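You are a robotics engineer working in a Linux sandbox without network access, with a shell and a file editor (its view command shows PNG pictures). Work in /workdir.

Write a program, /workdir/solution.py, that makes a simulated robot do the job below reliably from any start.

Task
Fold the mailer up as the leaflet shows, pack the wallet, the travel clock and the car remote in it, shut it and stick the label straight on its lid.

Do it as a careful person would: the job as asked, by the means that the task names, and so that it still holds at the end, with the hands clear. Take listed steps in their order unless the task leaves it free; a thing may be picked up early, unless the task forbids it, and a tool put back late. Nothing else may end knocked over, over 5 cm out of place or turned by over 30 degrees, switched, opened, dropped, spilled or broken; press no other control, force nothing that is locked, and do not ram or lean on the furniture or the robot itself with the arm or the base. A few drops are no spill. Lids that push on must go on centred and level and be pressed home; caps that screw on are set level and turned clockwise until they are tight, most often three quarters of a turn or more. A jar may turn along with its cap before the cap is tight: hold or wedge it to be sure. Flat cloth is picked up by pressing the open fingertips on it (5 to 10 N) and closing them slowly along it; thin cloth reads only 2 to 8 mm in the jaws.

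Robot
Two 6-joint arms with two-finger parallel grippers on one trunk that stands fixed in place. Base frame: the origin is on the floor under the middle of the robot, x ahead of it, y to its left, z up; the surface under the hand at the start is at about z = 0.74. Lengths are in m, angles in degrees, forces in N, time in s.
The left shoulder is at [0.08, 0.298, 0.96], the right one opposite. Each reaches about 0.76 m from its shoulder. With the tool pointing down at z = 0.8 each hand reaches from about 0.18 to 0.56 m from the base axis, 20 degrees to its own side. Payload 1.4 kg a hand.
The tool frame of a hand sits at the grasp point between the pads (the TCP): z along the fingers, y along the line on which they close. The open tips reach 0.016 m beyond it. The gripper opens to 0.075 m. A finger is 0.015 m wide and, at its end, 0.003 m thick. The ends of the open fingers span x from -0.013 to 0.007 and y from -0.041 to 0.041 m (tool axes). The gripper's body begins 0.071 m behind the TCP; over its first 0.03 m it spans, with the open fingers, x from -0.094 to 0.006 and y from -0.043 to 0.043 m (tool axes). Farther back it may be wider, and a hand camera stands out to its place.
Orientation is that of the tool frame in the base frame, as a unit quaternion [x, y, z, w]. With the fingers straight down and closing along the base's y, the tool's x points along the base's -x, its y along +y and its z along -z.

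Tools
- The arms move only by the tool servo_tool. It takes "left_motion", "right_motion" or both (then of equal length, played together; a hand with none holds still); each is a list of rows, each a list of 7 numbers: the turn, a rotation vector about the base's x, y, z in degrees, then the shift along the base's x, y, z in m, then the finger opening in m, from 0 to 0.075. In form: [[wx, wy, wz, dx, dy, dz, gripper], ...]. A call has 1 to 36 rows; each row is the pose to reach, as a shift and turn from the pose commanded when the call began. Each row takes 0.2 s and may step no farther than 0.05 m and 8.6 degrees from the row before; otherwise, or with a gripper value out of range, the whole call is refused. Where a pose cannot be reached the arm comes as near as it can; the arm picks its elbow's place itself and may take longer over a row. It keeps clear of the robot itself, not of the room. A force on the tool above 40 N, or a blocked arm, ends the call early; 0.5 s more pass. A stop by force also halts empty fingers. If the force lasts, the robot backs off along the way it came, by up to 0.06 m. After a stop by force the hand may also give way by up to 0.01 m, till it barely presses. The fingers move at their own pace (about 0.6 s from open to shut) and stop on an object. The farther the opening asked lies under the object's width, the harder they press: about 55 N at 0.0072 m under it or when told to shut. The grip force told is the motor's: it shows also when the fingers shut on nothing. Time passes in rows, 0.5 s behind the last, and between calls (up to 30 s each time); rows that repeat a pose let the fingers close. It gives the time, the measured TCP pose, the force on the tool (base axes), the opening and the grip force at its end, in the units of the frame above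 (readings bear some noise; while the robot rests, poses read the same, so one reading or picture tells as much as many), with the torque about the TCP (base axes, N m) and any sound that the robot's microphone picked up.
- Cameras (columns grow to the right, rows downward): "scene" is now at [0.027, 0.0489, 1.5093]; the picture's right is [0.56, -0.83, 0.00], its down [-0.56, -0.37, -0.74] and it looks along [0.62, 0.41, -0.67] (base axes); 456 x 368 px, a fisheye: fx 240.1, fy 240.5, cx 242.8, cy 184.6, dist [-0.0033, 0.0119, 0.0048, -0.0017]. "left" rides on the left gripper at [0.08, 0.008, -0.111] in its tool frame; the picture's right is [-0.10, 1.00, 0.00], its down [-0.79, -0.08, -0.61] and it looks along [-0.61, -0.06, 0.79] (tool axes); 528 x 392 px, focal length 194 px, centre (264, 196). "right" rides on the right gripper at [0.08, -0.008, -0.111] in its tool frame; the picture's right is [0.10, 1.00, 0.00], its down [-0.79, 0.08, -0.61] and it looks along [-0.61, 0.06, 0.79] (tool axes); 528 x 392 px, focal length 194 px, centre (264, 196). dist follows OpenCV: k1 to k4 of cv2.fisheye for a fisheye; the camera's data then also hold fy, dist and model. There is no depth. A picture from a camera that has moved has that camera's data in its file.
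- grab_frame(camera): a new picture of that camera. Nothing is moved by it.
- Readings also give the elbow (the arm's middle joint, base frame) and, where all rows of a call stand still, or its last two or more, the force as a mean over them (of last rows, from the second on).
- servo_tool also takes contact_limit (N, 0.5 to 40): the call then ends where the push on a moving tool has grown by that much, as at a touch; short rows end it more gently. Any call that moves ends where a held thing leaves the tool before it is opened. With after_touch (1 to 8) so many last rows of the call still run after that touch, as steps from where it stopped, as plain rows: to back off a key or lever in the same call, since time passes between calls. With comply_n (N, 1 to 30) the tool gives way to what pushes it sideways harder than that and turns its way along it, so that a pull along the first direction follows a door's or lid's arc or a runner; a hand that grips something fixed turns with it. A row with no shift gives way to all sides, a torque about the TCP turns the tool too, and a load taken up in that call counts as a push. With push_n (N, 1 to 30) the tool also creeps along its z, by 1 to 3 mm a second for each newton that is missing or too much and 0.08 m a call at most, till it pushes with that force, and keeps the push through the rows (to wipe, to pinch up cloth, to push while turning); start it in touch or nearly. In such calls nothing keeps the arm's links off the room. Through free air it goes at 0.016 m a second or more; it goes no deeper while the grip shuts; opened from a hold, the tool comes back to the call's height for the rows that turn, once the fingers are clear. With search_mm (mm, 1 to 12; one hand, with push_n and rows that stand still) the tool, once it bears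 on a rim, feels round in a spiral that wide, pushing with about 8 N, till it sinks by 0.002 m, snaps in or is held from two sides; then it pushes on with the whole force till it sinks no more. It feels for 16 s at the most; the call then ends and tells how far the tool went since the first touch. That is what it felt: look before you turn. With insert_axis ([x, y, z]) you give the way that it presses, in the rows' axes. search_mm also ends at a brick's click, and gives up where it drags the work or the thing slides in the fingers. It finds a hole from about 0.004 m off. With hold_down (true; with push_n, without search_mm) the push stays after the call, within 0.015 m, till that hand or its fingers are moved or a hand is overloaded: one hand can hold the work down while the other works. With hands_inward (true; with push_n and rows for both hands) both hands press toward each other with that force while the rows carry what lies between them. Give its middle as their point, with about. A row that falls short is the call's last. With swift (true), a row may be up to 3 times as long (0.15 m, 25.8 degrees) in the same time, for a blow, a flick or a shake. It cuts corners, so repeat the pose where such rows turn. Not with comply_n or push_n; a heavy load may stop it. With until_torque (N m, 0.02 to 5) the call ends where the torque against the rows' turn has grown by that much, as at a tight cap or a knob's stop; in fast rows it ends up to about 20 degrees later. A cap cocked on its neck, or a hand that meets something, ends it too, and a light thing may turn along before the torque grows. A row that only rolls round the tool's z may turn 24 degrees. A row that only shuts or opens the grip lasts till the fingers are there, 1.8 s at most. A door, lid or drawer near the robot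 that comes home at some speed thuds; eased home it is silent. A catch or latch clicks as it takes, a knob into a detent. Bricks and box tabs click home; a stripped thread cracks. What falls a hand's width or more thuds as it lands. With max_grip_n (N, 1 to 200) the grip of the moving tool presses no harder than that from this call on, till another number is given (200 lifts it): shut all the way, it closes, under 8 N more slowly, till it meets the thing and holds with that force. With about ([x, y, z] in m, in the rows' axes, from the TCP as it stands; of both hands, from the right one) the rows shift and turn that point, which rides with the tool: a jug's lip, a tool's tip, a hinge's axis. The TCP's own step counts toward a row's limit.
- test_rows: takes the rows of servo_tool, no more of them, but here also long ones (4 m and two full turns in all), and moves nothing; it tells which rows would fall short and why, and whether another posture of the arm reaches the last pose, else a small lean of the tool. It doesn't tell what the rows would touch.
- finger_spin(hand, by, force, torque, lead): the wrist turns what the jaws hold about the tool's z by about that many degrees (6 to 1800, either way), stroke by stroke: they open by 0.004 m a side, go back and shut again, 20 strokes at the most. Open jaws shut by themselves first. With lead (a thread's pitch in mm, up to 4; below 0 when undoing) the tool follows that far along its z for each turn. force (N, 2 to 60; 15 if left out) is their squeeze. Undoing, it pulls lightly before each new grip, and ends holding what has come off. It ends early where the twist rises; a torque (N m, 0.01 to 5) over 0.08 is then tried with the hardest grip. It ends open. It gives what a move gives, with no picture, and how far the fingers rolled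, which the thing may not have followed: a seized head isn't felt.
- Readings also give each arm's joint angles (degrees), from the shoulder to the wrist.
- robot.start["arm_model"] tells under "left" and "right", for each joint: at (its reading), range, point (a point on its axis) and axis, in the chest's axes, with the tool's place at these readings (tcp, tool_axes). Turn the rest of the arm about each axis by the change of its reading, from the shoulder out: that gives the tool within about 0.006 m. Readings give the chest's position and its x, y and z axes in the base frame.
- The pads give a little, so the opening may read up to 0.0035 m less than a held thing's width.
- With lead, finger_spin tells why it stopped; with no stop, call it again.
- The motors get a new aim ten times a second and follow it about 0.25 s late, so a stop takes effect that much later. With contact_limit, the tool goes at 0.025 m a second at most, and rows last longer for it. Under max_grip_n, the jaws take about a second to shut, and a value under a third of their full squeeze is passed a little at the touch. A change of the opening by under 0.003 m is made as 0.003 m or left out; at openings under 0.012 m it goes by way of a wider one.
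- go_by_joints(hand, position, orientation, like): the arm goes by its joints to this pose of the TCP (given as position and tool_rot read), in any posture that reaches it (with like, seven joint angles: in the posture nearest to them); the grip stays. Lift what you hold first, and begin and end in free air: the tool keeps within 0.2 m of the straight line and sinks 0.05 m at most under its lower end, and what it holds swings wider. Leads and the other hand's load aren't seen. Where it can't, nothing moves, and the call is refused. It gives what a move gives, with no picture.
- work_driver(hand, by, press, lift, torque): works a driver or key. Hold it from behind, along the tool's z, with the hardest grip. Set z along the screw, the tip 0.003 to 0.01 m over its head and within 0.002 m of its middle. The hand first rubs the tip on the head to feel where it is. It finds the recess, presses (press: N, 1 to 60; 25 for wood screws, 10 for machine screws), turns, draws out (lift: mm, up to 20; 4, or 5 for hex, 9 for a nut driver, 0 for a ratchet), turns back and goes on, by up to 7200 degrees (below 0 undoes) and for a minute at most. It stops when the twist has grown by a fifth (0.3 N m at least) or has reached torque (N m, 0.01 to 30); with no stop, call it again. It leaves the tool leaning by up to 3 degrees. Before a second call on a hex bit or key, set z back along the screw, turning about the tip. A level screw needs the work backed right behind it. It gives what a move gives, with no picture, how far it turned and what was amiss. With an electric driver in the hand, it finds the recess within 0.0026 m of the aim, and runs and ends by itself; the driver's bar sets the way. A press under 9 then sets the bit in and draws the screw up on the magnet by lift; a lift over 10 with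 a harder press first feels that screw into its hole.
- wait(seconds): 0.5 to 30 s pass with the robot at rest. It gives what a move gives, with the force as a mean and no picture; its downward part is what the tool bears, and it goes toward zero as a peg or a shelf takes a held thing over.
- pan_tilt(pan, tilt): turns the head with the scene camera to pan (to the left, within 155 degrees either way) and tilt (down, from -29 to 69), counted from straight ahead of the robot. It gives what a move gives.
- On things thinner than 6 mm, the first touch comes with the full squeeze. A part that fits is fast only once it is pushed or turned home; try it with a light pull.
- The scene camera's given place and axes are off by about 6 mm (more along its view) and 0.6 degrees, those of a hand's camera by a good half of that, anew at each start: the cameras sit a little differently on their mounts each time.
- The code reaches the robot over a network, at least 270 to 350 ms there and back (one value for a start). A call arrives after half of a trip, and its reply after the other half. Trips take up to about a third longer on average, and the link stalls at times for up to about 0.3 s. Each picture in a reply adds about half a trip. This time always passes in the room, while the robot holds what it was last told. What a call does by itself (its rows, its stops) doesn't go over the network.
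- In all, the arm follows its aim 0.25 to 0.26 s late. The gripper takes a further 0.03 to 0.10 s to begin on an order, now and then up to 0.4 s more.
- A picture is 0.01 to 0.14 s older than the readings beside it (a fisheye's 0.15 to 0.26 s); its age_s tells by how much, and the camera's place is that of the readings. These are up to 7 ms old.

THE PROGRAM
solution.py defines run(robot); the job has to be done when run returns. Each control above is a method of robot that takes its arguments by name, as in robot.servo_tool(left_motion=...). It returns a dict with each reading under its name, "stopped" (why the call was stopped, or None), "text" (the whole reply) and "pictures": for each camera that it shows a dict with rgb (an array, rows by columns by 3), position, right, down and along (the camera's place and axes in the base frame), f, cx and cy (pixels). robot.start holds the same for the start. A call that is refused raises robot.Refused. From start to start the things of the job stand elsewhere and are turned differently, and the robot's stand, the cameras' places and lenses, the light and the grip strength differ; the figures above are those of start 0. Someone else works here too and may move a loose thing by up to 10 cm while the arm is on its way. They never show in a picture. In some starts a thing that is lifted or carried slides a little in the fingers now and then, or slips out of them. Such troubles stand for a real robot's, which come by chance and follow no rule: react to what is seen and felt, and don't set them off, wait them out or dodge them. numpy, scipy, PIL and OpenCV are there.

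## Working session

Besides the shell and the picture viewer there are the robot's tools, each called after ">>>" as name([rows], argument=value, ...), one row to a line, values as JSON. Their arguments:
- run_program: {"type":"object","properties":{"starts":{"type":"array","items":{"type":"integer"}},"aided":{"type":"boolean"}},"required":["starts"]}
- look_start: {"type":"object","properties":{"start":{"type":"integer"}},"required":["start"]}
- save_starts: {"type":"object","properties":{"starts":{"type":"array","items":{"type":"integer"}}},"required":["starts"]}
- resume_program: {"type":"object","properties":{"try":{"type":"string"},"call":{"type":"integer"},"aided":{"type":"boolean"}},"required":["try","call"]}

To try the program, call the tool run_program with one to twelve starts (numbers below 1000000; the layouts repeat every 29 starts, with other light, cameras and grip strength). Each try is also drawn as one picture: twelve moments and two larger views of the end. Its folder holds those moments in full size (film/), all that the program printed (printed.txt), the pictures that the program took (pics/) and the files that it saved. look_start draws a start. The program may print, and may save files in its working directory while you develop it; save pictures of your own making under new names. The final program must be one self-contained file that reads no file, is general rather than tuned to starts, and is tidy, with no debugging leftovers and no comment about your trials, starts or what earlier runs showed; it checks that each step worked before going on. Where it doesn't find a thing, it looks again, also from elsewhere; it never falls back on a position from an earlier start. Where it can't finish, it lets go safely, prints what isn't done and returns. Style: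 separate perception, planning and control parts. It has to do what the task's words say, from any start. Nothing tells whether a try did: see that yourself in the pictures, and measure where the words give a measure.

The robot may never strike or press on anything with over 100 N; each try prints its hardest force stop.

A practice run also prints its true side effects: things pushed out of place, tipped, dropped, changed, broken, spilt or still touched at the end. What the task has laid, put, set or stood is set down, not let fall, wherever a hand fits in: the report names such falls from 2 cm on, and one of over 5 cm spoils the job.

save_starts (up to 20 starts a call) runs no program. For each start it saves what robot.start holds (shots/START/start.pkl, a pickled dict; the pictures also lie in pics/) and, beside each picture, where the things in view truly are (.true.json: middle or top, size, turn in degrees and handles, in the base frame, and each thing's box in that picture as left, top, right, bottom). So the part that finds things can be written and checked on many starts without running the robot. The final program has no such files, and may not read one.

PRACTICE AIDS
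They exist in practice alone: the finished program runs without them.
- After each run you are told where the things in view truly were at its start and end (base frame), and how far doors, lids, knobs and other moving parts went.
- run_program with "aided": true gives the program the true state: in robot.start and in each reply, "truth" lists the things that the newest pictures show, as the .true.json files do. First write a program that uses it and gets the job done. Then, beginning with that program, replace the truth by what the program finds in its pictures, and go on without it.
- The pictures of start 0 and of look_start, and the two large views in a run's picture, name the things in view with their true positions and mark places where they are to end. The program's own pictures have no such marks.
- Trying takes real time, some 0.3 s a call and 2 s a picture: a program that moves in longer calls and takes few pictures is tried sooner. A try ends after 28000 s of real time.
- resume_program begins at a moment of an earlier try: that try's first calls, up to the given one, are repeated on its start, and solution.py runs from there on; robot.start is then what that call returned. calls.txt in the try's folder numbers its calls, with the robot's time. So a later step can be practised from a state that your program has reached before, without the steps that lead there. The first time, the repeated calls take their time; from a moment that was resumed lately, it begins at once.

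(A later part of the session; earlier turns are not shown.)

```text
-1 -10 0 45 True 0.46 0.5
[ 0.4 -0.6  0.3  1.6  3.6  1.   0.3  0.   0.  -0.  -0.2  2.2 -0.4 -0.7  0.2  1.6  3.4 -1.8  0.1  0.3  0.1  1.5  1.2 -0.  -0.1  0.1 -0.  -2.2  1.8  3.4  0.  -1.3  0.   1.2 -0.  -3.2 -0.4  0.2  0.4
  5.   2.7 -7.9] [417.34 162.51  78.51] {'name': 'mailer', 'centre': [0.422, 0.165, 0.741], 'size': [0.196, 0.098, 0.003], 'yaw': 79.0, 'tilt': 0, 'foot_top_z': [0.74, 0.743], 'at': 32} 79.6

start 7: the program ran to its end; ended at 72 s after 30 calls; force stops 0; side effects: none; picture: runs/096_start7/film.png
truly, at the start (base frame, m): mailer middle [0.26, 0.121, 0.741], turned -111.0 degrees; wallet middle [0.243, 0.495, 0.748], turned 13.0 degrees; mailer inside top [0.264, 0.119, 0.743], turned -111.0 degrees; travel clock middle [0.438, 0.455, 0.748], turned -3.0 degrees; car remote middle [0.379, -0.253, 0.748], turned 9.0 degrees; label middle [0.514, -0.169, 0.815], turned -53.0 degrees; mailer left outer wall middle [0.309, 0.246, 0.741], turned to -0.0 degrees (shut 90.0, open 0.0); mailer left wall top middle [0.323, 0.282, 0.741], turned to -0.0 degrees (shut 90.0, open 0.0); mailer left front ear middle [0.225, 0.259, 0.741], turned to -0.0 degrees (shut 90.0, open 0.0); mailer left inner wall middle [0.336, 0.317, 0.741], turned to -0.0 degrees (shut 90.0, open 0.0); mailer left back ear middle [0.38, 0.199, 0.741], turned to 0.0 degrees (shut 90.0, open 0.0); mailer front wall middle [0.181, 0.151, 0.741], turned to -0.0 degrees (shut 90.0, open 0.0); mailer back wall middle [0.339, 0.09, 0.741], turned to -0.0 degrees (shut 90.0, open 0.0); mailer left lid wing middle [0.456, 0.166, 0.741], turned to 0.0 degrees (shut 90.0, open 0.0); mailer lid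 middle [0.416, 0.06, 0.741], turned to -0.0 degrees (shut 90.0, open 0.0); mailer right front ear middle [0.14, 0.042, 0.741], turned to -0.0 degrees (shut 90.0, open 0.0)
truly, at the end (base frame, m): mailer middle [0.26, 0.121, 0.741], turned -111.0 degrees; wallet middle [0.243, 0.495, 0.748], turned 13.0 degrees; mailer inside top [0.264, 0.119, 0.743], turned -111.0 degrees; travel clock middle [0.438, 0.455, 0.748], turned -3.0 degrees; car remote middle [0.379, -0.253, 0.748], turned 9.0 degrees; label middle [0.514, -0.169, 0.815], turned -53.0 degrees; mailer left inner wall middle [0.336, 0.317, 0.741], turned to -0.0 degrees (shut 90.0, open 0.0); mailer left front ear middle [0.225, 0.259, 0.741], turned to -0.0 degrees (shut 90.0, open 0.0); mailer left wall top middle [0.323, 0.282, 0.741], turned to -0.0 degrees (shut 90.0, open 0.0); mailer left outer wall middle [0.309, 0.246, 0.741], turned to -0.0 degrees (shut 90.0, open 0.0); mailer left back ear middle [0.38, 0.199, 0.741], turned to 0.0 degrees (shut 90.0, open 0.0); mailer front wall middle [0.181, 0.151, 0.741], turned to -0.0 degrees (shut 90.0, open 0.0)
truly, parts that move: mailer left outer wall turns from 90 (shut) to 0 (open) degrees: -0 at the start, -0 to -0 on the way, -0 at the end; mailer left wall top turns from 90 (shut) to 0 (open) degrees: -0 at the start, -0 to -0 on the way, -0 at the end; mailer left front ear turns from 90 (shut) to 0 (open) degrees: -0 at the start, -0 to -0 on the way, -0 at the end; mailer left inner wall turns from 90 (shut) to 0 (open) degrees: -0 at the start, -0 to -0 on the way, -0 at the end; mailer left back ear turns from 90 (shut) to 0 (open) degrees: 0 at the start, 0 to 0 on the way, 0 at the end; mailer front wall turns from 90 (shut) to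 0 (open) degrees: -0 at the start, -0 to -0 on the way, -0 at the end; mailer back wall turns from 90 (shut) to 0 (open) degrees: -0 at the start, -0 to -0 on the way, -0 at the end; mailer left lid wing turns from 90 (shut) to 0 (open) degrees: 0 at the start, 0 to 0 on the way, 0 at the end
[ 242.59  116.59 -110.78] 223 0.9529914529914529 0.4832938
True
skip 1 0 0 0
1 0 35 30 True 6.24 0.3
1 18 18 -45 True 1.38 0.4
skip 1 40 0 0
skip 1 15 -26 90
1 14 14 120 True 0.39 0.4
1 -22 35 70 True 0.7 0.5
skip 1 -10 0 45
-1 0 0 0 True 3.67 0.5
-1 0 35 30 True 3.11 0.5
-1 18 18 -45 True 1.67 0.6
skip -1 40 0 0
skip -1 15 -26 90
-1 14 14 120 True 0.66 0.8
skip -1 -22 35 70
-1 -10 0 45 True 0.74 0.6
[  0.2  -0.5   1.2   2.1   0.9  -0.2  -0.2  -0.1   0.   -1.3  -0.4   0.8   0.1  -0.7   0.1   1.6  -0.6  -0.9   0.2  -0.1   0.1   1.7   1.8   1.2   0.2   0.2   0.    2.   -2.8  -6.6   0.1  -0.5   0.1
  -1.9  -0.2  -1.3   0.2   0.2   0.6  -1.   -2.9 -10.1] [ 248.92  119.68 -111.41] {'name': 'mailer', 'centre': [0.26, 0.121, 0.741], 'size': [0.196, 0.098, 0.003], 'yaw': -111.0, 'tilt': 0, 'foot_top_z': [0.74, 0.743], 'at': 30} 71.7

start 8: the program ran to its end; ended at 67 s after 26 calls; force stops 0; side effects: none; picture: runs/096_start8/film.png
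truly, at the start (base frame, m): mailer middle [0.549, 0.127, 0.741], turned 106.0 degrees; wallet middle [0.487, 0.422, 0.748], turned 128.0 degrees; mailer inside top [0.545, 0.126, 0.743], turned 106.0 degrees; travel clock middle [0.615, 0.419, 0.748], turned -116.0 degrees; car remote middle [0.494, -0.431, 0.748], turned -71.0 degrees; label middle [0.647, -0.343, 0.815], turned -76.0 degrees; mailer right lid wing middle [0.357, 0.188, 0.741], turned to 0.0 degrees (shut 90.0, open 0.0); mailer tuck flap middle [0.312, 0.057, 0.741], turned to -0.0 degrees (shut 90.0, open 0.0); mailer lid middle [0.388, 0.079, 0.741], turned to -0.0 degrees (shut 90.0, open 0.0); mailer right back ear middle [0.436, 0.215, 0.741], turned to 0.0 degrees (shut 90.0, open 0.0); mailer back wall middle [0.467, 0.103, 0.741], turned to -0.0 degrees (shut 90.0, open 0.0); mailer left lid wing middle [0.421, -0.029, 0.741], turned to 0.0 degrees (shut 90.0, open 0.0); mailer right outer wall middle [0.511, 0.255, 0.741], turned to -0.0 degrees (shut 90.0, open 0.0); mailer right wall top middle [0.5, 0.293, 0.741], turned to -0.0 degrees (shut 90.0, open 0.0); mailer left back ear middle [0.502, -0.008, 0.741], turned to 0.0 degrees (shut 90.0, open 0.0); mailer right inner wall middle [0.489, 0.329, 0.741], turned to -0.0 degrees (shut 90.0, open 0.0)
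truly, at the end (base frame, m): mailer middle [0.549, 0.127, 0.741], turned 106.0 degrees; wallet middle [0.487, 0.422, 0.748], turned 128.0 degrees; mailer inside top [0.545, 0.126, 0.743], turned 106.0 degrees; travel clock middle [0.615, 0.419, 0.748], turned -116.0 degrees; car remote middle [0.494, -0.431, 0.748], turned -71.0 degrees; label middle [0.647, -0.343, 0.815], turned -76.0 degrees; mailer right inner wall middle [0.489, 0.329, 0.741], turned to -0.0 degrees (shut 90.0, open 0.0)
truly, parts that move: mailer right lid wing turns from 90 (shut) to 0 (open) degrees: 0 at the start, 0 to 0 on the way, 0 at the end; mailer tuck flap turns from 90 (shut) to 0 (open) degrees: -0 at the start, -0 to -0 on the way, -0 at the end; mailer lid turns from 90 (shut) to 0 (open) degrees: -0 at the start, -0 to -0 on the way, -0 at the end; mailer right back ear turns from 90 (shut) to 0 (open) degrees: 0 at the start, 0 to 0 on the way, 0 at the end; mailer back wall turns from 90 (shut) to 0 (open) degrees: -0 at the start, -0 to -0 on the way, -0 at the end; mailer left lid wing turns from 90 (shut) to 0 (open) degrees: 0 at the start, 0 to 0 on the way, 0 at the end; mailer right outer wall turns from 90 (shut) to 0 (open) degrees: -0 at the start, -0 to -0 on the way, -0 at the end; mailer right wall top turns from 90 (shut) to 0 (open) degrees: -0 at the start, -0 to -0 on the way, -0 at the end
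[554.95 123.03 106.64] 275 0.8540372670807453 0.5533788
True
skip 1 0 0 0
skip 1 0 35 30
1 18 18 -45 True 5.76 0.3
1 40 0 0 True 4.34 0.3
skip 1 15 -26 90
1 14 14 120 True 3.26 0.3
skip 1 -22 35 70
skip 1 -10 0 45
skip -1 0 0 0
-1 0 35 30 True 5.82 0.5
-1 18 18 -45 True 1.97 0.6
-1 40 0 0 True 1.28 0.6
skip -1 15 -26 90
-1 14 14 120 True 0.66 0.7
skip -1 -22 35 70
skip -1 -10 0 45
[-0.6  0.2  0.3  2.8  1.5  4.1 -0.5 -0.2 -0.   0.1  4.3 -0.6 -0.1 -1.1 -0.3  6.9 -0.9 -1.3  0.8 -0.1 -0.4 -0.7  5.6  2.  -0.1 -0.4  0.  -0.9  0.7  3.5  0.3 -1.1  0.4 -2.4  1.1 -3.3 -0.1  0.2  0.8
  0.3  4.2 -8.3] [549.81 118.4  105.69] {'name': 'mailer', 'centre': [0.549, 0.127, 0.741], 'size': [0.196, 0.098, 0.003], 'yaw': 106.0, 'tilt': 0, 'foot_top_z': [0.74, 0.743], 'at': 26} 66.2

start 11: the program ran to its end; ended at 61 s after 24 calls; force stops 0; side effects: none; picture: runs/096_start11/film.png
truly, at the start (base frame, m): mailer middle [0.388, 0.004, 0.741], turned -81.0 degrees; wallet middle [0.401, 0.49, 0.748], turned 153.0 degrees; mailer inside top [0.392, 0.005, 0.743], turned -81.0 degrees; travel clock middle [0.325, 0.33, 0.748], turned 50.0 degrees; car remote middle [0.535, -0.195, 0.748], turned 34.0 degrees; label middle [0.376, -0.354, 0.815], turned -106.0 degrees; mailer left inner wall middle [0.355, 0.213, 0.741], turned to -0.0 degrees (shut 90.0, open 0.0); mailer left wall top middle [0.361, 0.175, 0.741], turned to -0.0 degrees (shut 90.0, open 0.0); mailer left outer wall middle [0.367, 0.137, 0.741], turned to -0.0 degrees (shut 90.0, open 0.0); label feeder middle [0.422, -0.367, 0.777], turned -106.0 degrees; mailer left back ear middle [0.451, 0.133, 0.741], turned to 0.0 degrees (shut 90.0, open 0.0); mailer left front ear middle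 [0.288, 0.107, 0.741], turned to -0.0 degrees (shut 90.0, open 0.0); mailer left lid wing middle [0.534, 0.142, 0.741], turned to 0.0 degrees (shut 90.0, open 0.0); mailer back wall middle [0.471, 0.018, 0.741], turned to -0.0 degrees (shut 90.0, open 0.0); mailer front wall middle [0.305, -0.009, 0.741], turned to 0.0 degrees (shut 90.0, open 0.0); mailer lid middle [0.553, 0.031, 0.741], turned to -0.0 degrees (shut 90.0, open 0.0)
truly, at the end (base frame, m): mailer middle [0.388, 0.004, 0.741], turned -81.0 degrees; wallet middle [0.401, 0.49, 0.748], turned 153.0 degrees; mailer inside top [0.392, 0.005, 0.743], turned -81.0 degrees; travel clock middle [0.325, 0.33, 0.748], turned 50.0 degrees; car remote middle [0.535, -0.195, 0.748], turned 34.0 degrees; label middle [0.376, -0.354, 0.815], turned -106.0 degrees; label feeder middle [0.422, -0.367, 0.777], turned -106.0 degrees; mailer left inner wall middle [0.355, 0.213, 0.741], turned to -0.0 degrees (shut 90.0, open 0.0)
truly, parts that move: mailer left inner wall turns from 90 (shut) to 0 (open) degrees: -0 at the start, -0 to -0 on the way, -0 at the end; mailer left wall top turns from 90 (shut) to 0 (open) degrees: -0 at the start, -0 to -0 on the way, -0 at the end; mailer left outer wall turns from 90 (shut) to 0 (open) degrees: -0 at the start, -0 to -0 on the way, -0 at the end; mailer left back ear turns from 90 (shut) to 0 (open) degrees: 0 at the start, 0 to 0 on the way, 0 at the end; mailer left front ear turns from 90 (shut) to 0 (open) degrees: -0 at the start, -0 to -0 on the way, -0 at the end; mailer left lid wing turns from 90 (shut) to 0 (open) degrees: 0 at the start, 0 to 0 on the way, 0 at the end; mailer back wall turns from 90 (shut) to 0 (open) degrees: -0 at the start, -0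 to -0 on the way, -0 at the end; mailer front wall turns from 90 (shut) to 0 (open) degrees: 0 at the start, 0 to 0 on the way, 0 at the end
[382.72   7.94 -81.02] 315 0.984375 0.5900894
True
skip 1 0 0 0
1 0 35 30 True 4.83 0.3
1 18 18 -45 True 4.6 0.3
skip 1 40 0 0
skip 1 15 -26 90
1 14 14 120 True 1.48 0.4
skip 1 -22 35 70
skip 1 -10 0 45
skip -1 0 0 0
-1 0 35 30 True 1.2 0.5
-1 18 18 -45 True 1.51 0.7
skip -1 40 0 0
skip -1 15 -26 90
-1 14 14 120 True 0.55 0.7
skip -1 -22 35 70
skip -1 -10 0 45
[-0.5 -0.1  0.1  1.3 -1.1  3.6 -0.2  0.2  0.  -3.3  1.8  4.8  0.1 -0.6 -0.2  3.8 -1.7 -0.3  0.  -0.1 -0.3 -0.4  0.1 -1.2 -0.1  0.  -0.  -7.5  0.9  3.8 -0.1 -0.6  0.  -3.2  1.6 -1.6  0.3  0.2  0.1
 -0.1  1.1  0.8] [385.91   5.3  -81.18] {'name': 'mailer', 'centre': [0.388, 0.004, 0.741], 'size': [0.196, 0.098, 0.003], 'yaw': -81.0, 'tilt': 0, 'foot_top_z': [0.74, 0.743], 'at': 24} 59.9

start 17: the program ran to its end; ended at 68 s after 26 calls; force stops 0; side effects: none; picture: runs/096_start17/film.png
truly, at the start (base frame, m): mailer middle [0.296, 0.027, 0.741], turned -88.0 degrees; wallet middle [0.482, 0.279, 0.748], turned 39.0 degrees; mailer inside top [0.3, 0.028, 0.743], turned -88.0 degrees; travel clock middle [0.337, 0.454, 0.748], turned 133.0 degrees; car remote middle [0.379, -0.31, 0.748], turned -167.0 degrees; label middle [0.537, -0.186, 0.815], turned -105.0 degrees; mailer right outer wall middle [0.301, -0.106, 0.741], turned to -0.0 degrees (shut 90.0, open 0.0); mailer right wall top middle [0.303, -0.145, 0.741], turned to -0.0 degrees (shut 90.0, open 0.0); mailer right back ear middle [0.383, -0.086, 0.741], turned to 0.0 degrees (shut 90.0, open 0.0); mailer right inner wall middle [0.304, -0.183, 0.741], turned to -0.0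 degrees (shut 90.0, open 0.0); mailer right front ear middle [0.218, -0.092, 0.741], turned to -0.0 degrees (shut 90.0, open 0.0); mailer right lid wing middle [0.466, -0.079, 0.741], turned to 0.0 degrees (shut 90.0, open 0.0); mailer back wall middle [0.381, 0.031, 0.741], turned to -0.0 degrees (shut 90.0, open 0.0); mailer left outer wall middle [0.291, 0.161, 0.741], turned to -0.0 degrees (shut 90.0, open 0.0); mailer left wall top middle [0.289, 0.2, 0.741], turned to -0.0 degrees (shut 90.0, open 0.0); mailer left inner wall middle [0.288, 0.238, 0.741], turned to -0.0 degrees (shut 90.0, open 0.0)
truly, at the end (base frame, m): mailer middle [0.296, 0.027, 0.741], turned -88.0 degrees; wallet middle [0.482, 0.279, 0.748], turned 39.0 degrees; mailer inside top [0.3, 0.028, 0.743], turned -88.0 degrees; travel clock middle [0.337, 0.454, 0.748], turned 133.0 degrees; car remote middle [0.379, -0.31, 0.748], turned -167.0 degrees; label middle [0.537, -0.186, 0.815], turned -105.0 degrees; mailer left inner wall middle [0.288, 0.238, 0.741], turned to -0.0 degrees (shut 90.0, open 0.0); mailer left wall top middle [0.289, 0.2, 0.741], turned to -0.0 degrees (shut 90.0, open 0.0); mailer right inner wall middle [0.304, -0.183, 0.741], turned to -0.0 degrees (shut 90.0, open 0.0); mailer left outer wall middle [0.291, 0.161, 0.741], turned to -0.0 degrees (shut 90.0, open 0.0)
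truly, parts that move: mailer right outer wall turns from 90 (shut) to 0 (open) degrees: -0 at the start, -0 to -0 on the way, -0 at the end; mailer right wall top turns from 90 (shut) to 0 (open) degrees: -0 at the start, -0 to -0 on the way, -0 at the end; mailer right back ear turns from 90 (shut) to 0 (open) degrees: 0 at the start, 0 to 0 on the way, 0 at the end; mailer right inner wall turns from 90 (shut) to 0 (open) degrees: -0 at the start, -0 to -0 on the way, -0 at the end; mailer right front ear turns from 90 (shut) to 0 (open) degrees: -0 at the start, -0 to -0 on the way, -0 at the end; mailer right lid wing turns from 90 (shut) to 0 (open) degrees: 0 at the start, 0 to 0 on the way, 0 at the end; mailer back wall turns from 90 (shut) to 0 (open) degrees: -0 at the start, -0 to -0 on the way, -0 at the end; mailer left outer wall turns from 90 (shut) to 0 (open) degrees: -0 at the start, -0 to -0 on the way, -0 at the end
[285.48  29.89 -88.09] 249 0.7614678899082569 0.49438283
True
skip 1 0 0 0
1 0 35 30 True 8.62 0.3
1 18 18 -45 True 1.49 0.3
skip 1 40 0 0
skip 1 15 -26 90
1 14 14 120 True 0.63 0.3
skip 1 -22 35 70
skip 1 -10 0 45
-1 0 0 0 True 3.19 0.7
-1 0 35 30 True 3.54 0.6
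-1 18 18 -45 True 1.61 0.7
skip -1 40 0 0
skip -1 15 -26 90
-1 14 14 120 True 0.72 0.6
skip -1 -22 35 70
skip -1 -10 0 45
[-0.5 -0.1  0.7  4.   0.2 -2.   0.1  0.3  0.   2.6 -2.   0.5 -0.1 -0.2 -0.2  6.4  0.1  0.3 -0.2  0.3  0.   0.4  1.   0.2 -0.1  0.4 -0.   2.5  5.3 -4.   0.2 -0.8 -0.1 -6.2  0.1  3.4 -0.   0.4  0.2
  0.2  1.8  6.2] [283.96  24.39 -88.39] {'name': 'mailer', 'centre': [0.296, 0.027, 0.741], 'size': [0.196, 0.098, 0.003], 'yaw': -88.0, 'tilt': 0, 'foot_top_z': [0.74, 0.743], 'at': 26} 67.4

start 18: the program ran to its end; ended at 74 s after 30 calls; force stops 0; side effects: none; picture: runs/096_start18/film.png
truly, at the start (base frame, m): mailer middle [0.213, 0.166, 0.741], turned -82.0 degrees; wallet middle [0.336, 0.557, 0.748], turned -147.0 degrees; mailer inside top [0.217, 0.167, 0.743], turned -82.0 degrees; travel clock middle [0.358, 0.432, 0.748], turned 148.0 degrees; car remote middle [0.237, -0.195, 0.748], turned 115.0 degrees; label middle [0.378, -0.28, 0.815], turned -89.0 degrees; label feeder middle [0.426, -0.28, 0.777], turned -89.0 degrees; mailer left back ear middle [0.279, 0.293, 0.741], turned to 0.0 degrees (shut 90.0, open 0.0); mailer left outer wall middle [0.194, 0.299, 0.741], turned to -0.0 degrees (shut 90.0, open 0.0); mailer left wall top middle [0.189, 0.338, 0.741], turned to -0.0 degrees (shut 90.0, open 0.0); mailer left lid wing middle [0.362, 0.302, 0.741], turned to 0.0 degrees (shut 90.0, open 0.0); mailer back wall middle [0.297, 0.178, 0.741], turned to -0.0 degrees (shut 90.0, open 0.0); mailer left inner wall middle [0.183, 0.375, 0.741], turned to -0.0 degrees (shut 90.0, open 0.0); mailer lid middle [0.379, 0.19, 0.741], turned to -0.0 degrees (shut 90.0, open 0.0); mailer front wall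 middle [0.13, 0.155, 0.741], turned to -0.0 degrees (shut 90.0, open 0.0); mailer tuck flap middle [0.457, 0.201, 0.741], turned to -0.0 degrees (shut 90.0, open 0.0)
truly, at the end (base frame, m): mailer middle [0.213, 0.166, 0.741], turned -82.0 degrees; wallet middle [0.336, 0.557, 0.748], turned -147.0 degrees; mailer inside top [0.217, 0.167, 0.743], turned -82.0 degrees; travel clock middle [0.358, 0.432, 0.748], turned 148.0 degrees; car remote middle [0.237, -0.195, 0.748], turned 115.0 degrees; label middle [0.378, -0.28, 0.815], turned -89.0 degrees; mailer left inner wall middle [0.183, 0.375, 0.741], turned to -0.0 degrees (shut 90.0, open 0.0); mailer left outer wall middle [0.194, 0.299, 0.741], turned to -0.0 degrees (shut 90.0, open 0.0); mailer left back ear middle [0.279, 0.293, 0.741], turned to 0.0 degrees (shut 90.0, open 0.0); mailer left lid wing middle [0.362, 0.302, 0.741], turned to 0.0 degrees (shut 90.0, open 0.0); label feeder middle [0.426, -0.28, 0.777], turned -89.0 degrees; mailer back wall middle [0.297, 0.178, 0.741], turned to -0.0 degrees (shut 90.0, open 0.0); mailer front wall middle [0.13, 0.155, 0.741], turned to -0.0 degrees (shut 90.0, open 0.0); mailer lid middle [0.379, 0.19, 0.741], turned to -0.0 degrees (shut 90.0, open 0.0)
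truly, parts that move: mailer left back ear turns from 90 (shut) to 0 (open) degrees: 0 at the start, 0 to 0 on the way, 0 at the end; mailer left outer wall turns from 90 (shut) to 0 (open) degrees: -0 at the start, -0 to -0 on the way, -0 at the end; mailer left wall top turns from 90 (shut) to 0 (open) degrees: -0 at the start, -0 to -0 on the way, -0 at the end; mailer left lid wing turns from 90 (shut) to 0 (open) degrees: 0 at the start, 0 to 0 on the way, 0 at the end; mailer back wall turns from 90 (shut) to 0 (open) degrees: -0 at the start, -0 to -0 on the way, -0 at the end; mailer left inner wall turns from 90 (shut) to 0 (open) degrees: -0 at the start, -0 to -0 on the way, -0 at the end; mailer lid turns from 90 (shut) to 0 (open) degrees: -0 at the start, -0 to -0 on the way, -0 at the end; mailer front wall turns from 90 (shut) to 0 (open) degrees: -0 at the start, -0 to -0 on the way, -0 at the end
[211.94 171.27 -81.48] 202 0.8820960698689956 0.41890022
True
skip 1 0 0 0
1 0 35 30 True 10.22 0.3
1 18 18 -45 True 7.59 0.3
skip 1 40 0 0
skip 1 15 -26 90
1 14 14 120 True 3.62 0.3
1 -22 35 70 True 0.69 0.4
skip 1 -10 0 45
-1 0 0 0 True 3.87 0.4
-1 0 35 30 True 4.06 0.4
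-1 18 18 -45 True 4.76 0.4
skip -1 40 0 0
skip -1 15 -26 90
-1 14 14 120 True 0.96 0.7
skip -1 -22 35 70
-1 -10 0 45 True 0.71 0.8
[  0.5  -0.2  -0.3  -1.6   1.6   0.3  -0.2   0.1  -0.   -1.8   2.8   2.5  -0.1  -0.8   0.2  -5.5   1.8   0.5   0.5   0.2  -0.8   2.6   1.1   2.1   0.1   0.    0.1  -7.   -6.4   5.9   0.1  -0.9   0.3
   6.3   1.5  -4.   -0.   -0.1   0.    5.   -1.7 -11.7] [212.46 168.94 -81.35] {'name': 'mailer', 'centre': [0.213, 0.166, 0.741], 'size': [0.196, 0.098, 0.003], 'yaw': -82.0, 'tilt': 0, 'foot_top_z': [0.74, 0.743], 'at': 30} 73.2

start 20: the program ran to its end; ended at 64 s after 26 calls; force stops 0; side effects: none; picture: runs/096_start20/film.png
truly, at the start (base frame, m): mailer middle [0.433, 0.172, 0.741], turned -84.0 degrees; wallet middle [0.554, 0.394, 0.748], turned -3.0 degrees; mailer inside top [0.437, 0.172, 0.743], turned -84.0 degrees; travel clock middle [0.628, 0.58, 0.748], turned -27.0 degrees; car remote middle [0.375, -0.128, 0.748], turned -120.0 degrees; label middle [0.564, -0.142, 0.815], turned -106.0 degrees; mailer right front ear middle [0.362, 0.048, 0.741], turned to -0.0 degrees (shut 90.0, open 0.0); mailer right wall top middle [0.45, 0.0, 0.741], turned to -0.0 degrees (shut 90.0, open 0.0); mailer right outer wall middle [0.446, 0.039, 0.741], turned to -0.0 degrees (shut 90.0, open 0.0); mailer front wall middle [0.349, 0.163, 0.741], turned to 0.0 degrees (shut 90.0, open 0.0); mailer right inner wall middle [0.454, -0.038, 0.741], turned to -0.0 degrees (shut 90.0, open 0.0); mailer right back ear middle [0.527, 0.064, 0.741], turned to 0.0 degrees (shut 90.0, open 0.0); mailer left inner wall middle [0.411, 0.382, 0.741], turned to -0.0 degrees (shut 90.0, open 0.0); mailer left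 front ear middle [0.338, 0.279, 0.741], turned to -0.0 degrees (shut 90.0, open 0.0); mailer left wall top middle [0.415, 0.344, 0.741], turned to -0.0 degrees (shut 90.0, open 0.0); mailer back wall middle [0.517, 0.181, 0.741], turned to -0.0 degrees (shut 90.0, open 0.0)
truly, at the end (base frame, m): mailer middle [0.433, 0.172, 0.741], turned -84.0 degrees; wallet middle [0.554, 0.394, 0.748], turned -3.0 degrees; mailer inside top [0.437, 0.172, 0.743], turned -84.0 degrees; travel clock middle [0.628, 0.58, 0.748], turned -27.0 degrees; car remote middle [0.375, -0.128, 0.748], turned -120.0 degrees; label middle [0.564, -0.142, 0.815], turned -106.0 degrees; mailer left inner wall middle [0.411, 0.382, 0.741], turned to -0.0 degrees (shut 90.0, open 0.0); mailer left front ear middle [0.338, 0.279, 0.741], turned to -0.0 degrees (shut 90.0, open 0.0); mailer left wall top middle [0.415, 0.344, 0.741], turned to -0.0 degrees (shut 90.0, open 0.0); mailer left outer wall middle [0.419, 0.305, 0.741], turned to -0.0 degrees (shut 90.0, open 0.0)
truly, parts that move: mailer right front ear turns from 90 (shut) to 0 (open) degrees: -0 at the start, -0 to -0 on the way, -0 at the end; mailer right wall top turns from 90 (shut) to 0 (open) degrees: -0 at the start, -0 to -0 on the way, -0 at the end; mailer right outer wall turns from 90 (shut) to 0 (open) degrees: -0 at the start, -0 to -0 on the way, -0 at the end; mailer front wall turns from 90 (shut) to 0 (open) degrees: 0 at the start, 0 to 0 on the way, 0 at the end; mailer right inner wall turns from 90 (shut) to 0 (open) degrees: -0 at the start, -0 to -0 on the way, -0 at the end; mailer right back ear turns from 90 (shut) to 0 (open) degrees: 0 at the start, 0 to 0 on the way, 0 at the end; mailer left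 inner wall turns from 90 (shut) to 0 (open) degrees: -0 at the start, -0 to -0 on the way, -0 at the end; mailer left front ear turns from 90 (shut) to 0 (open) degrees: -0 at the start, -0 to -0 on the way, -0 at the end
[440.65 177.65 -84.56] 304 0.9470404984423676 0.5551707
True
skip 1 0 0 0
skip 1 0 35 30
1 18 18 -45 True 2.81 0.3
1 40 0 0 True 0.32 0.4
skip 1 15 -26 90
skip 1 14 14 120
skip 1 -22 35 70
skip 1 -10 0 45
skip -1 0 0 0
-1 0 35 30 True 3.02 0.4
-1 18 18 -45 True 3.15 0.4
-1 40 0 0 True 3.65 0.5
-1 15 -26 90 True 2.01 0.6
-1 14 14 120 True 0.87 0.6
skip -1 -22 35 70
skip -1 -10 0 45
[-0.   0.3 -0.1  0.8  0.2 -2.6 -0.1 -0.  -0.1  4.8  3.4 -2.2 -0.2 -1.1 -0.  -1.8 -0.5  1.1  0.3  0.2  0.4  2.   1.7 -1.5 -0.2  0.1 -0.   3.2  0.2 -1.3  0.1 -1.   0.2  5.8  2.7 -2.7 -0.2  0.1 -0.4
  3.1  7.2  2.9] [427.2  171.66 -84.11] {'name': 'mailer', 'centre': [0.433, 0.172, 0.741], 'size': [0.196, 0.098, 0.003], 'yaw': -84.0, 'tilt': 0, 'foot_top_z': [0.74, 0.743], 'at': 26} 63.8

start 23: the program ran to its end; ended at 74 s after 28 calls; force stops 0; side effects: none; picture: runs/096_start23/film.png
truly, at the start (base frame, m): mailer middle [0.382, 0.198, 0.741], turned -90.0 degrees; wallet middle [0.332, 0.569, 0.748], turned 2.0 degrees; mailer inside top [0.386, 0.198, 0.743], turned -90.0 degrees; travel clock middle [0.485, 0.479, 0.748], turned 43.0 degrees; car remote middle [0.245, -0.163, 0.748], turned 33.0 degrees; label middle [0.469, -0.274, 0.815], turned -67.0 degrees; mailer right front ear middle [0.299, 0.082, 0.741], turned to -0.0 degrees (shut 90.0, open 0.0); mailer right wall top middle [0.382, 0.026, 0.741], turned to -0.0 degrees (shut 90.0, open 0.0); mailer right inner wall middle [0.382, -0.012, 0.741], turned to -0.0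 degrees (shut 90.0, open 0.0); mailer right outer wall middle [0.382, 0.064, 0.741], turned to -0.0 degrees (shut 90.0, open 0.0); mailer left front ear middle [0.3, 0.315, 0.741], turned to -0.0 degrees (shut 90.0, open 0.0); mailer front wall middle [0.298, 0.199, 0.741], turned to 0.0 degrees (shut 90.0, open 0.0); mailer left outer wall middle [0.383, 0.332, 0.741], turned to -0.0 degrees (shut 90.0, open 0.0); mailer right back ear middle [0.465, 0.082, 0.741], turned to 0.0 degrees (shut 90.0, open 0.0); mailer left wall top middle [0.383, 0.371, 0.741], turned to -0.0 degrees (shut 90.0, open 0.0); mailer left inner wall middle [0.383, 0.409, 0.741], turned to -0.0 degrees (shut 90.0, open 0.0)
truly, at the end (base frame, m): mailer middle [0.382, 0.198, 0.741], turned -90.0 degrees; wallet middle [0.332, 0.569, 0.748], turned 2.0 degrees; mailer inside top [0.386, 0.198, 0.743], turned -90.0 degrees; travel clock middle [0.485, 0.479, 0.748], turned 43.0 degrees; car remote middle [0.245, -0.163, 0.748], turned 33.0 degrees; label middle [0.469, -0.274, 0.815], turned -67.0 degrees; mailer left inner wall middle [0.383, 0.409, 0.741], turned to -0.0 degrees (shut 90.0, open 0.0); mailer left front ear middle [0.3, 0.315, 0.741], turned to -0.0 degrees (shut 90.0, open 0.0); mailer left wall top middle [0.383, 0.371, 0.741], turned to -0.0 degrees (shut 90.0, open 0.0); mailer left outer wall middle [0.383, 0.332, 0.741], turned to -0.0 degrees (shut 90.0, open 0.0); mailer front wall middle [0.298, 0.199, 0.741], turned to 0.0 degrees (shut 90.0, open 0.0); mailer left back ear middle [0.466, 0.315, 0.741], turned to 0.0 degrees (shut 90.0, open 0.0)
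truly, parts that move: mailer right front ear turns from 90 (shut) to 0 (open) degrees: -0 at the start, -0 to -0 on the way, -0 at the end; mailer right wall top turns from 90 (shut) to 0 (open) degrees: -0 at the start, -0 to -0 on the way, -0 at the end; mailer right inner wall turns from 90 (shut) to 0 (open) degrees: -0 at the start, -0 to -0 on the way, -0 at the end; mailer right outer wall turns from 90 (shut) to 0 (open) degrees: -0 at the start, -0 to -0 on the way, -0 at the end; mailer left front ear turns from 90 (shut) to 0 (open) degrees: -0 at the start, -0 to -0 on the way, -0 at the end; mailer front wall turns from 90 (shut) to 0 (open) degrees: 0 at the start, 0 to 0 on the way, 0 at the end; mailer left outer wall turns from 90 (shut) to 0 (open) degrees: -0 at the start, -0 to -0 on the way, -0 at the end; mailer right back ear turns from 90 (shut) to 0 (open) degrees: 0 at the start, 0 to 0 on the way, 0 at the end
[385.61 200.81 -90.75] 306 0.95625 0.5671917
True
skip 1 0 0 0
1 0 35 30 True 5.89 0.4
1 18 18 -45 True 3.44 0.3
skip 1 40 0 0
skip 1 15 -26 90
skip 1 14 14 120
skip 1 -22 35 70
skip 1 -10 0 45
-1 0 0 0 True 2.47 0.5
-1 0 35 30 True 0.92 0.7
-1 18 18 -45 True 0.73 0.8
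-1 40 0 0 True 0.76 1.0
-1 15 -26 90 True 0.73 0.6
-1 14 14 120 True 0.82 0.6
skip -1 -22 35 70
skip -1 -10 0 45
[ 0.1  0.2  0.5  1.3  1.6 -4.3 -0.  -0.  -0.1  0.2  3.6  1.1 -0.6 -0.4  0.   1.6  2.9 -0.1 -0.5 -0.1 -0.   0.4 -1.4 -1.2 -0.3  0.5  0.   0.  -1.4 -1.5 -0.2 -0.9 -0.2  0.6 -0.7 -2.9 -0.1  0.  -0.2
  3.2  3.3 -1.7] [379.76 196.73 -90.53] {'name': 'mailer', 'centre': [0.382, 0.198, 0.741], 'size': [0.196, 0.098, 0.003], 'yaw': -90.0, 'tilt': 0, 'foot_top_z': [0.74, 0.743], 'at': 28} 73.2

start 24: the program ran to its end; ended at 71 s after 28 calls; force stops 0; side effects: none; picture: runs/096_start24/film.png
truly, at the start (base frame, m): mailer middle [0.374, 0.117, 0.741], turned -120.0 degrees; wallet middle [0.507, 0.495, 0.748], turned 130.0 degrees; mailer inside top [0.377, 0.115, 0.743], turned -120.0 degrees; travel clock middle [0.589, 0.369, 0.748], turned 86.0 degrees; car remote middle [0.569, -0.093, 0.751], turned 52.0 degrees; label middle [0.609, -0.213, 0.815], turned -125.0 degrees; mailer left front ear middle [0.361, 0.259, 0.742], turned to -0.0 degrees (shut 90.0, open 0.0); mailer front wall middle [0.301, 0.159, 0.741], turned to -0.0 degrees (shut 90.0, open 0.0); mailer left outer wall middle [0.441, 0.233, 0.741], turned to -0.0 degrees (shut 90.0, open 0.0); mailer left wall top middle [0.461, 0.266, 0.741], turned to -0.0 degrees (shut 90.0, open 0.0); mailer left inner wall middle [0.48, 0.299, 0.741], turned to -0.0 degrees (shut 90.0, open 0.0); mailer right front ear middle [0.243, 0.058, 0.741], turned to -0.0 degrees (shut 90.0, open 0.0); mailer left back ear middle [0.504, 0.176, 0.741], turned to 0.0 degrees (shut 90.0, open 0.0); mailer back wall middle [0.447, 0.074, 0.741], turned to -0.0 degrees (shut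 90.0, open 0.0); mailer right outer wall middle [0.306, 0.001, 0.741], turned to 0.0 degrees (shut 90.0, open 0.0); mailer right wall top middle [0.286, -0.032, 0.741], turned to -0.0 degrees (shut 90.0, open 0.0)
truly, at the end (base frame, m): mailer middle [0.374, 0.117, 0.741], turned -120.0 degrees; wallet middle [0.507, 0.495, 0.748], turned 130.0 degrees; mailer inside top [0.377, 0.115, 0.743], turned -120.0 degrees; travel clock middle [0.589, 0.369, 0.748], turned 86.0 degrees; car remote middle [0.569, -0.093, 0.751], turned 52.0 degrees; label middle [0.609, -0.213, 0.815], turned -125.0 degrees; mailer left front ear middle [0.361, 0.259, 0.742], turned to -0.0 degrees (shut 90.0, open 0.0); mailer left inner wall middle [0.48, 0.299, 0.741], turned to -0.0 degrees (shut 90.0, open 0.0)
truly, parts that move: mailer left front ear turns from 90 (shut) to 0 (open) degrees: -0 at the start, -0 to -0 on the way, -0 at the end; mailer front wall turns from 90 (shut) to 0 (open) degrees: -0 at the start, -0 to -0 on the way, -0 at the end; mailer left outer wall turns from 90 (shut) to 0 (open) degrees: -0 at the start, -0 to -0 on the way, -0 at the end; mailer left wall top turns from 90 (shut) to 0 (open) degrees: -0 at the start, -0 to -0 on the way, -0 at the end; mailer left inner wall turns from 90 (shut) to 0 (open) degrees: -0 at the start, -0 to -0 on the way, -0 at the end; mailer right front ear turns from 90 (shut) to 0 (open) degrees: -0 at the start, -0 to -0 on the way, -0 at the end; mailer left back ear turns from 90 (shut) to 0 (open) degrees: 0 at the start, 0 to 0 on the way, 0 at the end; mailer back wall turns from 90 (shut) to 0 (open) degrees: -0 at the start, -0 to -0 on the way, -0 at the end
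[ 377.31  102.54 -120.46] 230 0.7098765432098766 0.4985299
True
skip 1 0 0 0
1 0 35 30 True 5.75 0.3
1 18 18 -45 True 2.61 0.4
1 40 0 0 True 1.3 0.3
skip 1 15 -26 90
1 14 14 120 True 0.87 0.4
skip 1 -22 35 70
skip 1 -10 0 45
skip -1 0 0 0
-1 0 35 30 True 2.08 0.5
-1 18 18 -45 True 1.7 0.5
-1 40 0 0 True 0.83 0.6
skip -1 15 -26 90
-1 14 14 120 True 0.72 0.9
skip -1 -22 35 70
skip -1 -10 0 45
[ 0.   0.8 -0.5  3.4  2.2 -1.3 -0.3 -0.1 -0.  -0.5  0.1  4.9 -0.4 -1.  -0.   6.  -3.4  0.4 -0.2  0.1 -0.3 -0.7  2.1  2.6  0.1  0.1  0.  -1.2 -2.4  3.   0.3 -0.5 -0.1 -1.8 -0.1  0.8 -0.1 -0.1  0.5
 -5.1  4.8 -6.3] [ 371.89  110.76 -120.99] {'name': 'mailer', 'centre': [0.374, 0.117, 0.741], 'size': [0.196, 0.098, 0.003], 'yaw': -120.0, 'tilt': 0, 'foot_top_z': [0.74, 0.743], 'at': 28} 70.4

start 25: the program ran to its end; ended at 66 s after 26 calls; force stops 0; side effects: none; picture: runs/096_start25/film.png
truly, at the start (base frame, m): mailer middle [0.497, 0.1, 0.741], turned -3.0 degrees; wallet middle [0.357, 0.412, 0.748], turned 67.0 degrees; mailer inside top [0.497, 0.104, 0.743], turned -3.0 degrees; travel clock middle [0.502, 0.56, 0.748], turned -80.0 degrees; car remote middle [0.456, -0.109, 0.748], turned 41.0 degrees; label middle [0.455, -0.386, 0.815], turned -92.0 degrees; mailer left back ear middle [0.384, 0.189, 0.741], turned to 0.0 degrees (shut 90.0, open 0.0); mailer left lid wing middle [0.392, 0.272, 0.741], turned to 0.0 degrees (shut 90.0, open 0.0); mailer left wall top middle [0.324, 0.108, 0.741], turned to -0.0 degrees (shut 90.0, open 0.0); mailer left inner wall middle [0.286, 0.11, 0.741], turned to -0.0 degrees (shut 90.0, open 0.0); mailer left outer wall middle [0.363, 0.107, 0.741], turned to -0.0 degrees (shut 90.0, open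 0.0); label feeder middle [0.503, -0.387, 0.777], turned -92.0 degrees; mailer back wall middle [0.501, 0.185, 0.741], turned to -0.0 degrees (shut 90.0, open 0.0); mailer lid middle [0.504, 0.268, 0.741], turned to -0.0 degrees (shut 90.0, open 0.0); mailer left front ear middle [0.377, 0.023, 0.741], turned to -0.0 degrees (shut 90.0, open 0.0); mailer tuck flap middle [0.508, 0.347, 0.741], turned to -0.0 degrees (shut 90.0, open 0.0)
truly, at the end (base frame, m): mailer middle [0.497, 0.1, 0.741], turned -3.0 degrees; wallet middle [0.357, 0.412, 0.748], turned 67.0 degrees; mailer inside top [0.497, 0.104, 0.743], turned -3.0 degrees; travel clock middle [0.502, 0.56, 0.748], turned -80.0 degrees; car remote middle [0.456, -0.109, 0.748], turned 41.0 degrees; label middle [0.455, -0.386, 0.815], turned -92.0 degrees; label feeder middle [0.503, -0.387, 0.777], turned -92.0 degrees; mailer left lid wing middle [0.392, 0.272, 0.741], turned to 0.0 degrees (shut 90.0, open 0.0); mailer tuck flap middle [0.508, 0.347, 0.741], turned to -0.0 degrees (shut 90.0, open 0.0)
truly, parts that move: mailer left back ear turns from 90 (shut) to 0 (open) degrees: 0 at the start, 0 to 0 on the way, 0 at the end; mailer left lid wing turns from 90 (shut) to 0 (open) degrees: 0 at the start, 0 to 0 on the way, 0 at the end; mailer left wall top turns from 90 (shut) to 0 (open) degrees: -0 at the start, -0 to -0 on the way, -0 at the end; mailer left inner wall turns from 90 (shut) to 0 (open) degrees: -0 at the start, -0 to -0 on the way, -0 at the end; mailer left outer wall turns from 90 (shut) to 0 (open) degrees: -0 at the start, -0 to -0 on the way, -0 at the end; mailer back wall turns from 90 (shut) to 0 (open) degrees: -0 at the start, -0 to -0 on the way, -0 at the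 end; mailer lid turns from 90 (shut) to 0 (open) degrees: -0 at the start, -0 to -0 on the way, -0 at the end; mailer left front ear turns from 90 (shut) to 0 (open) degrees: -0 at the start, -0 to -0 on the way, -0 at the end
[500.3   94.33  -2.98] 320 0.8719346049046321 0.5330682
True
skip 1 0 0 0
skip 1 0 35 30
1 18 18 -45 True 6.45 0.2
1 40 0 0 True 2.93 0.3
skip 1 15 -26 90
1 14 14 120 True 3.26 0.4
skip 1 -22 35 70
skip 1 -10 0 45
skip -1 0 0 0
-1 0 35 30 True 2.76 0.5
-1 18 18 -45 True 2.14 0.5
-1 40 0 0 True 0.93 0.8
skip -1 15 -26 90
-1 14 14 120 True 0.68 0.9
skip -1 -22 35 70
skip -1 -10 0 45
[ 0.3 -0.1 -0.5 -2.1  1.4 -1.3 -0.2 -0.2 -0.   2.8  1.7  1.9 -0.1 -1.2  0.2 -8.5  0.9 -4.4  0.4 -0.1  0.4  1.6  1.  -1.4 -0.4 -0.4 -0.  -0.4  1.2 -4.7  0.  -1.   0.2  7.6 -0.9 -3.1 -0.1 -0.3 -0.4
  0.   0.6  6.1] [496.77  99.09  -2.51] {'name': 'mailer', 'centre': [0.497, 0.1, 0.741], 'size': [0.196, 0.098, 0.003], 'yaw': -3.0, 'tilt': 0, 'foot_top_z': [0.74, 0.743], 'at': 26} 64.8
```

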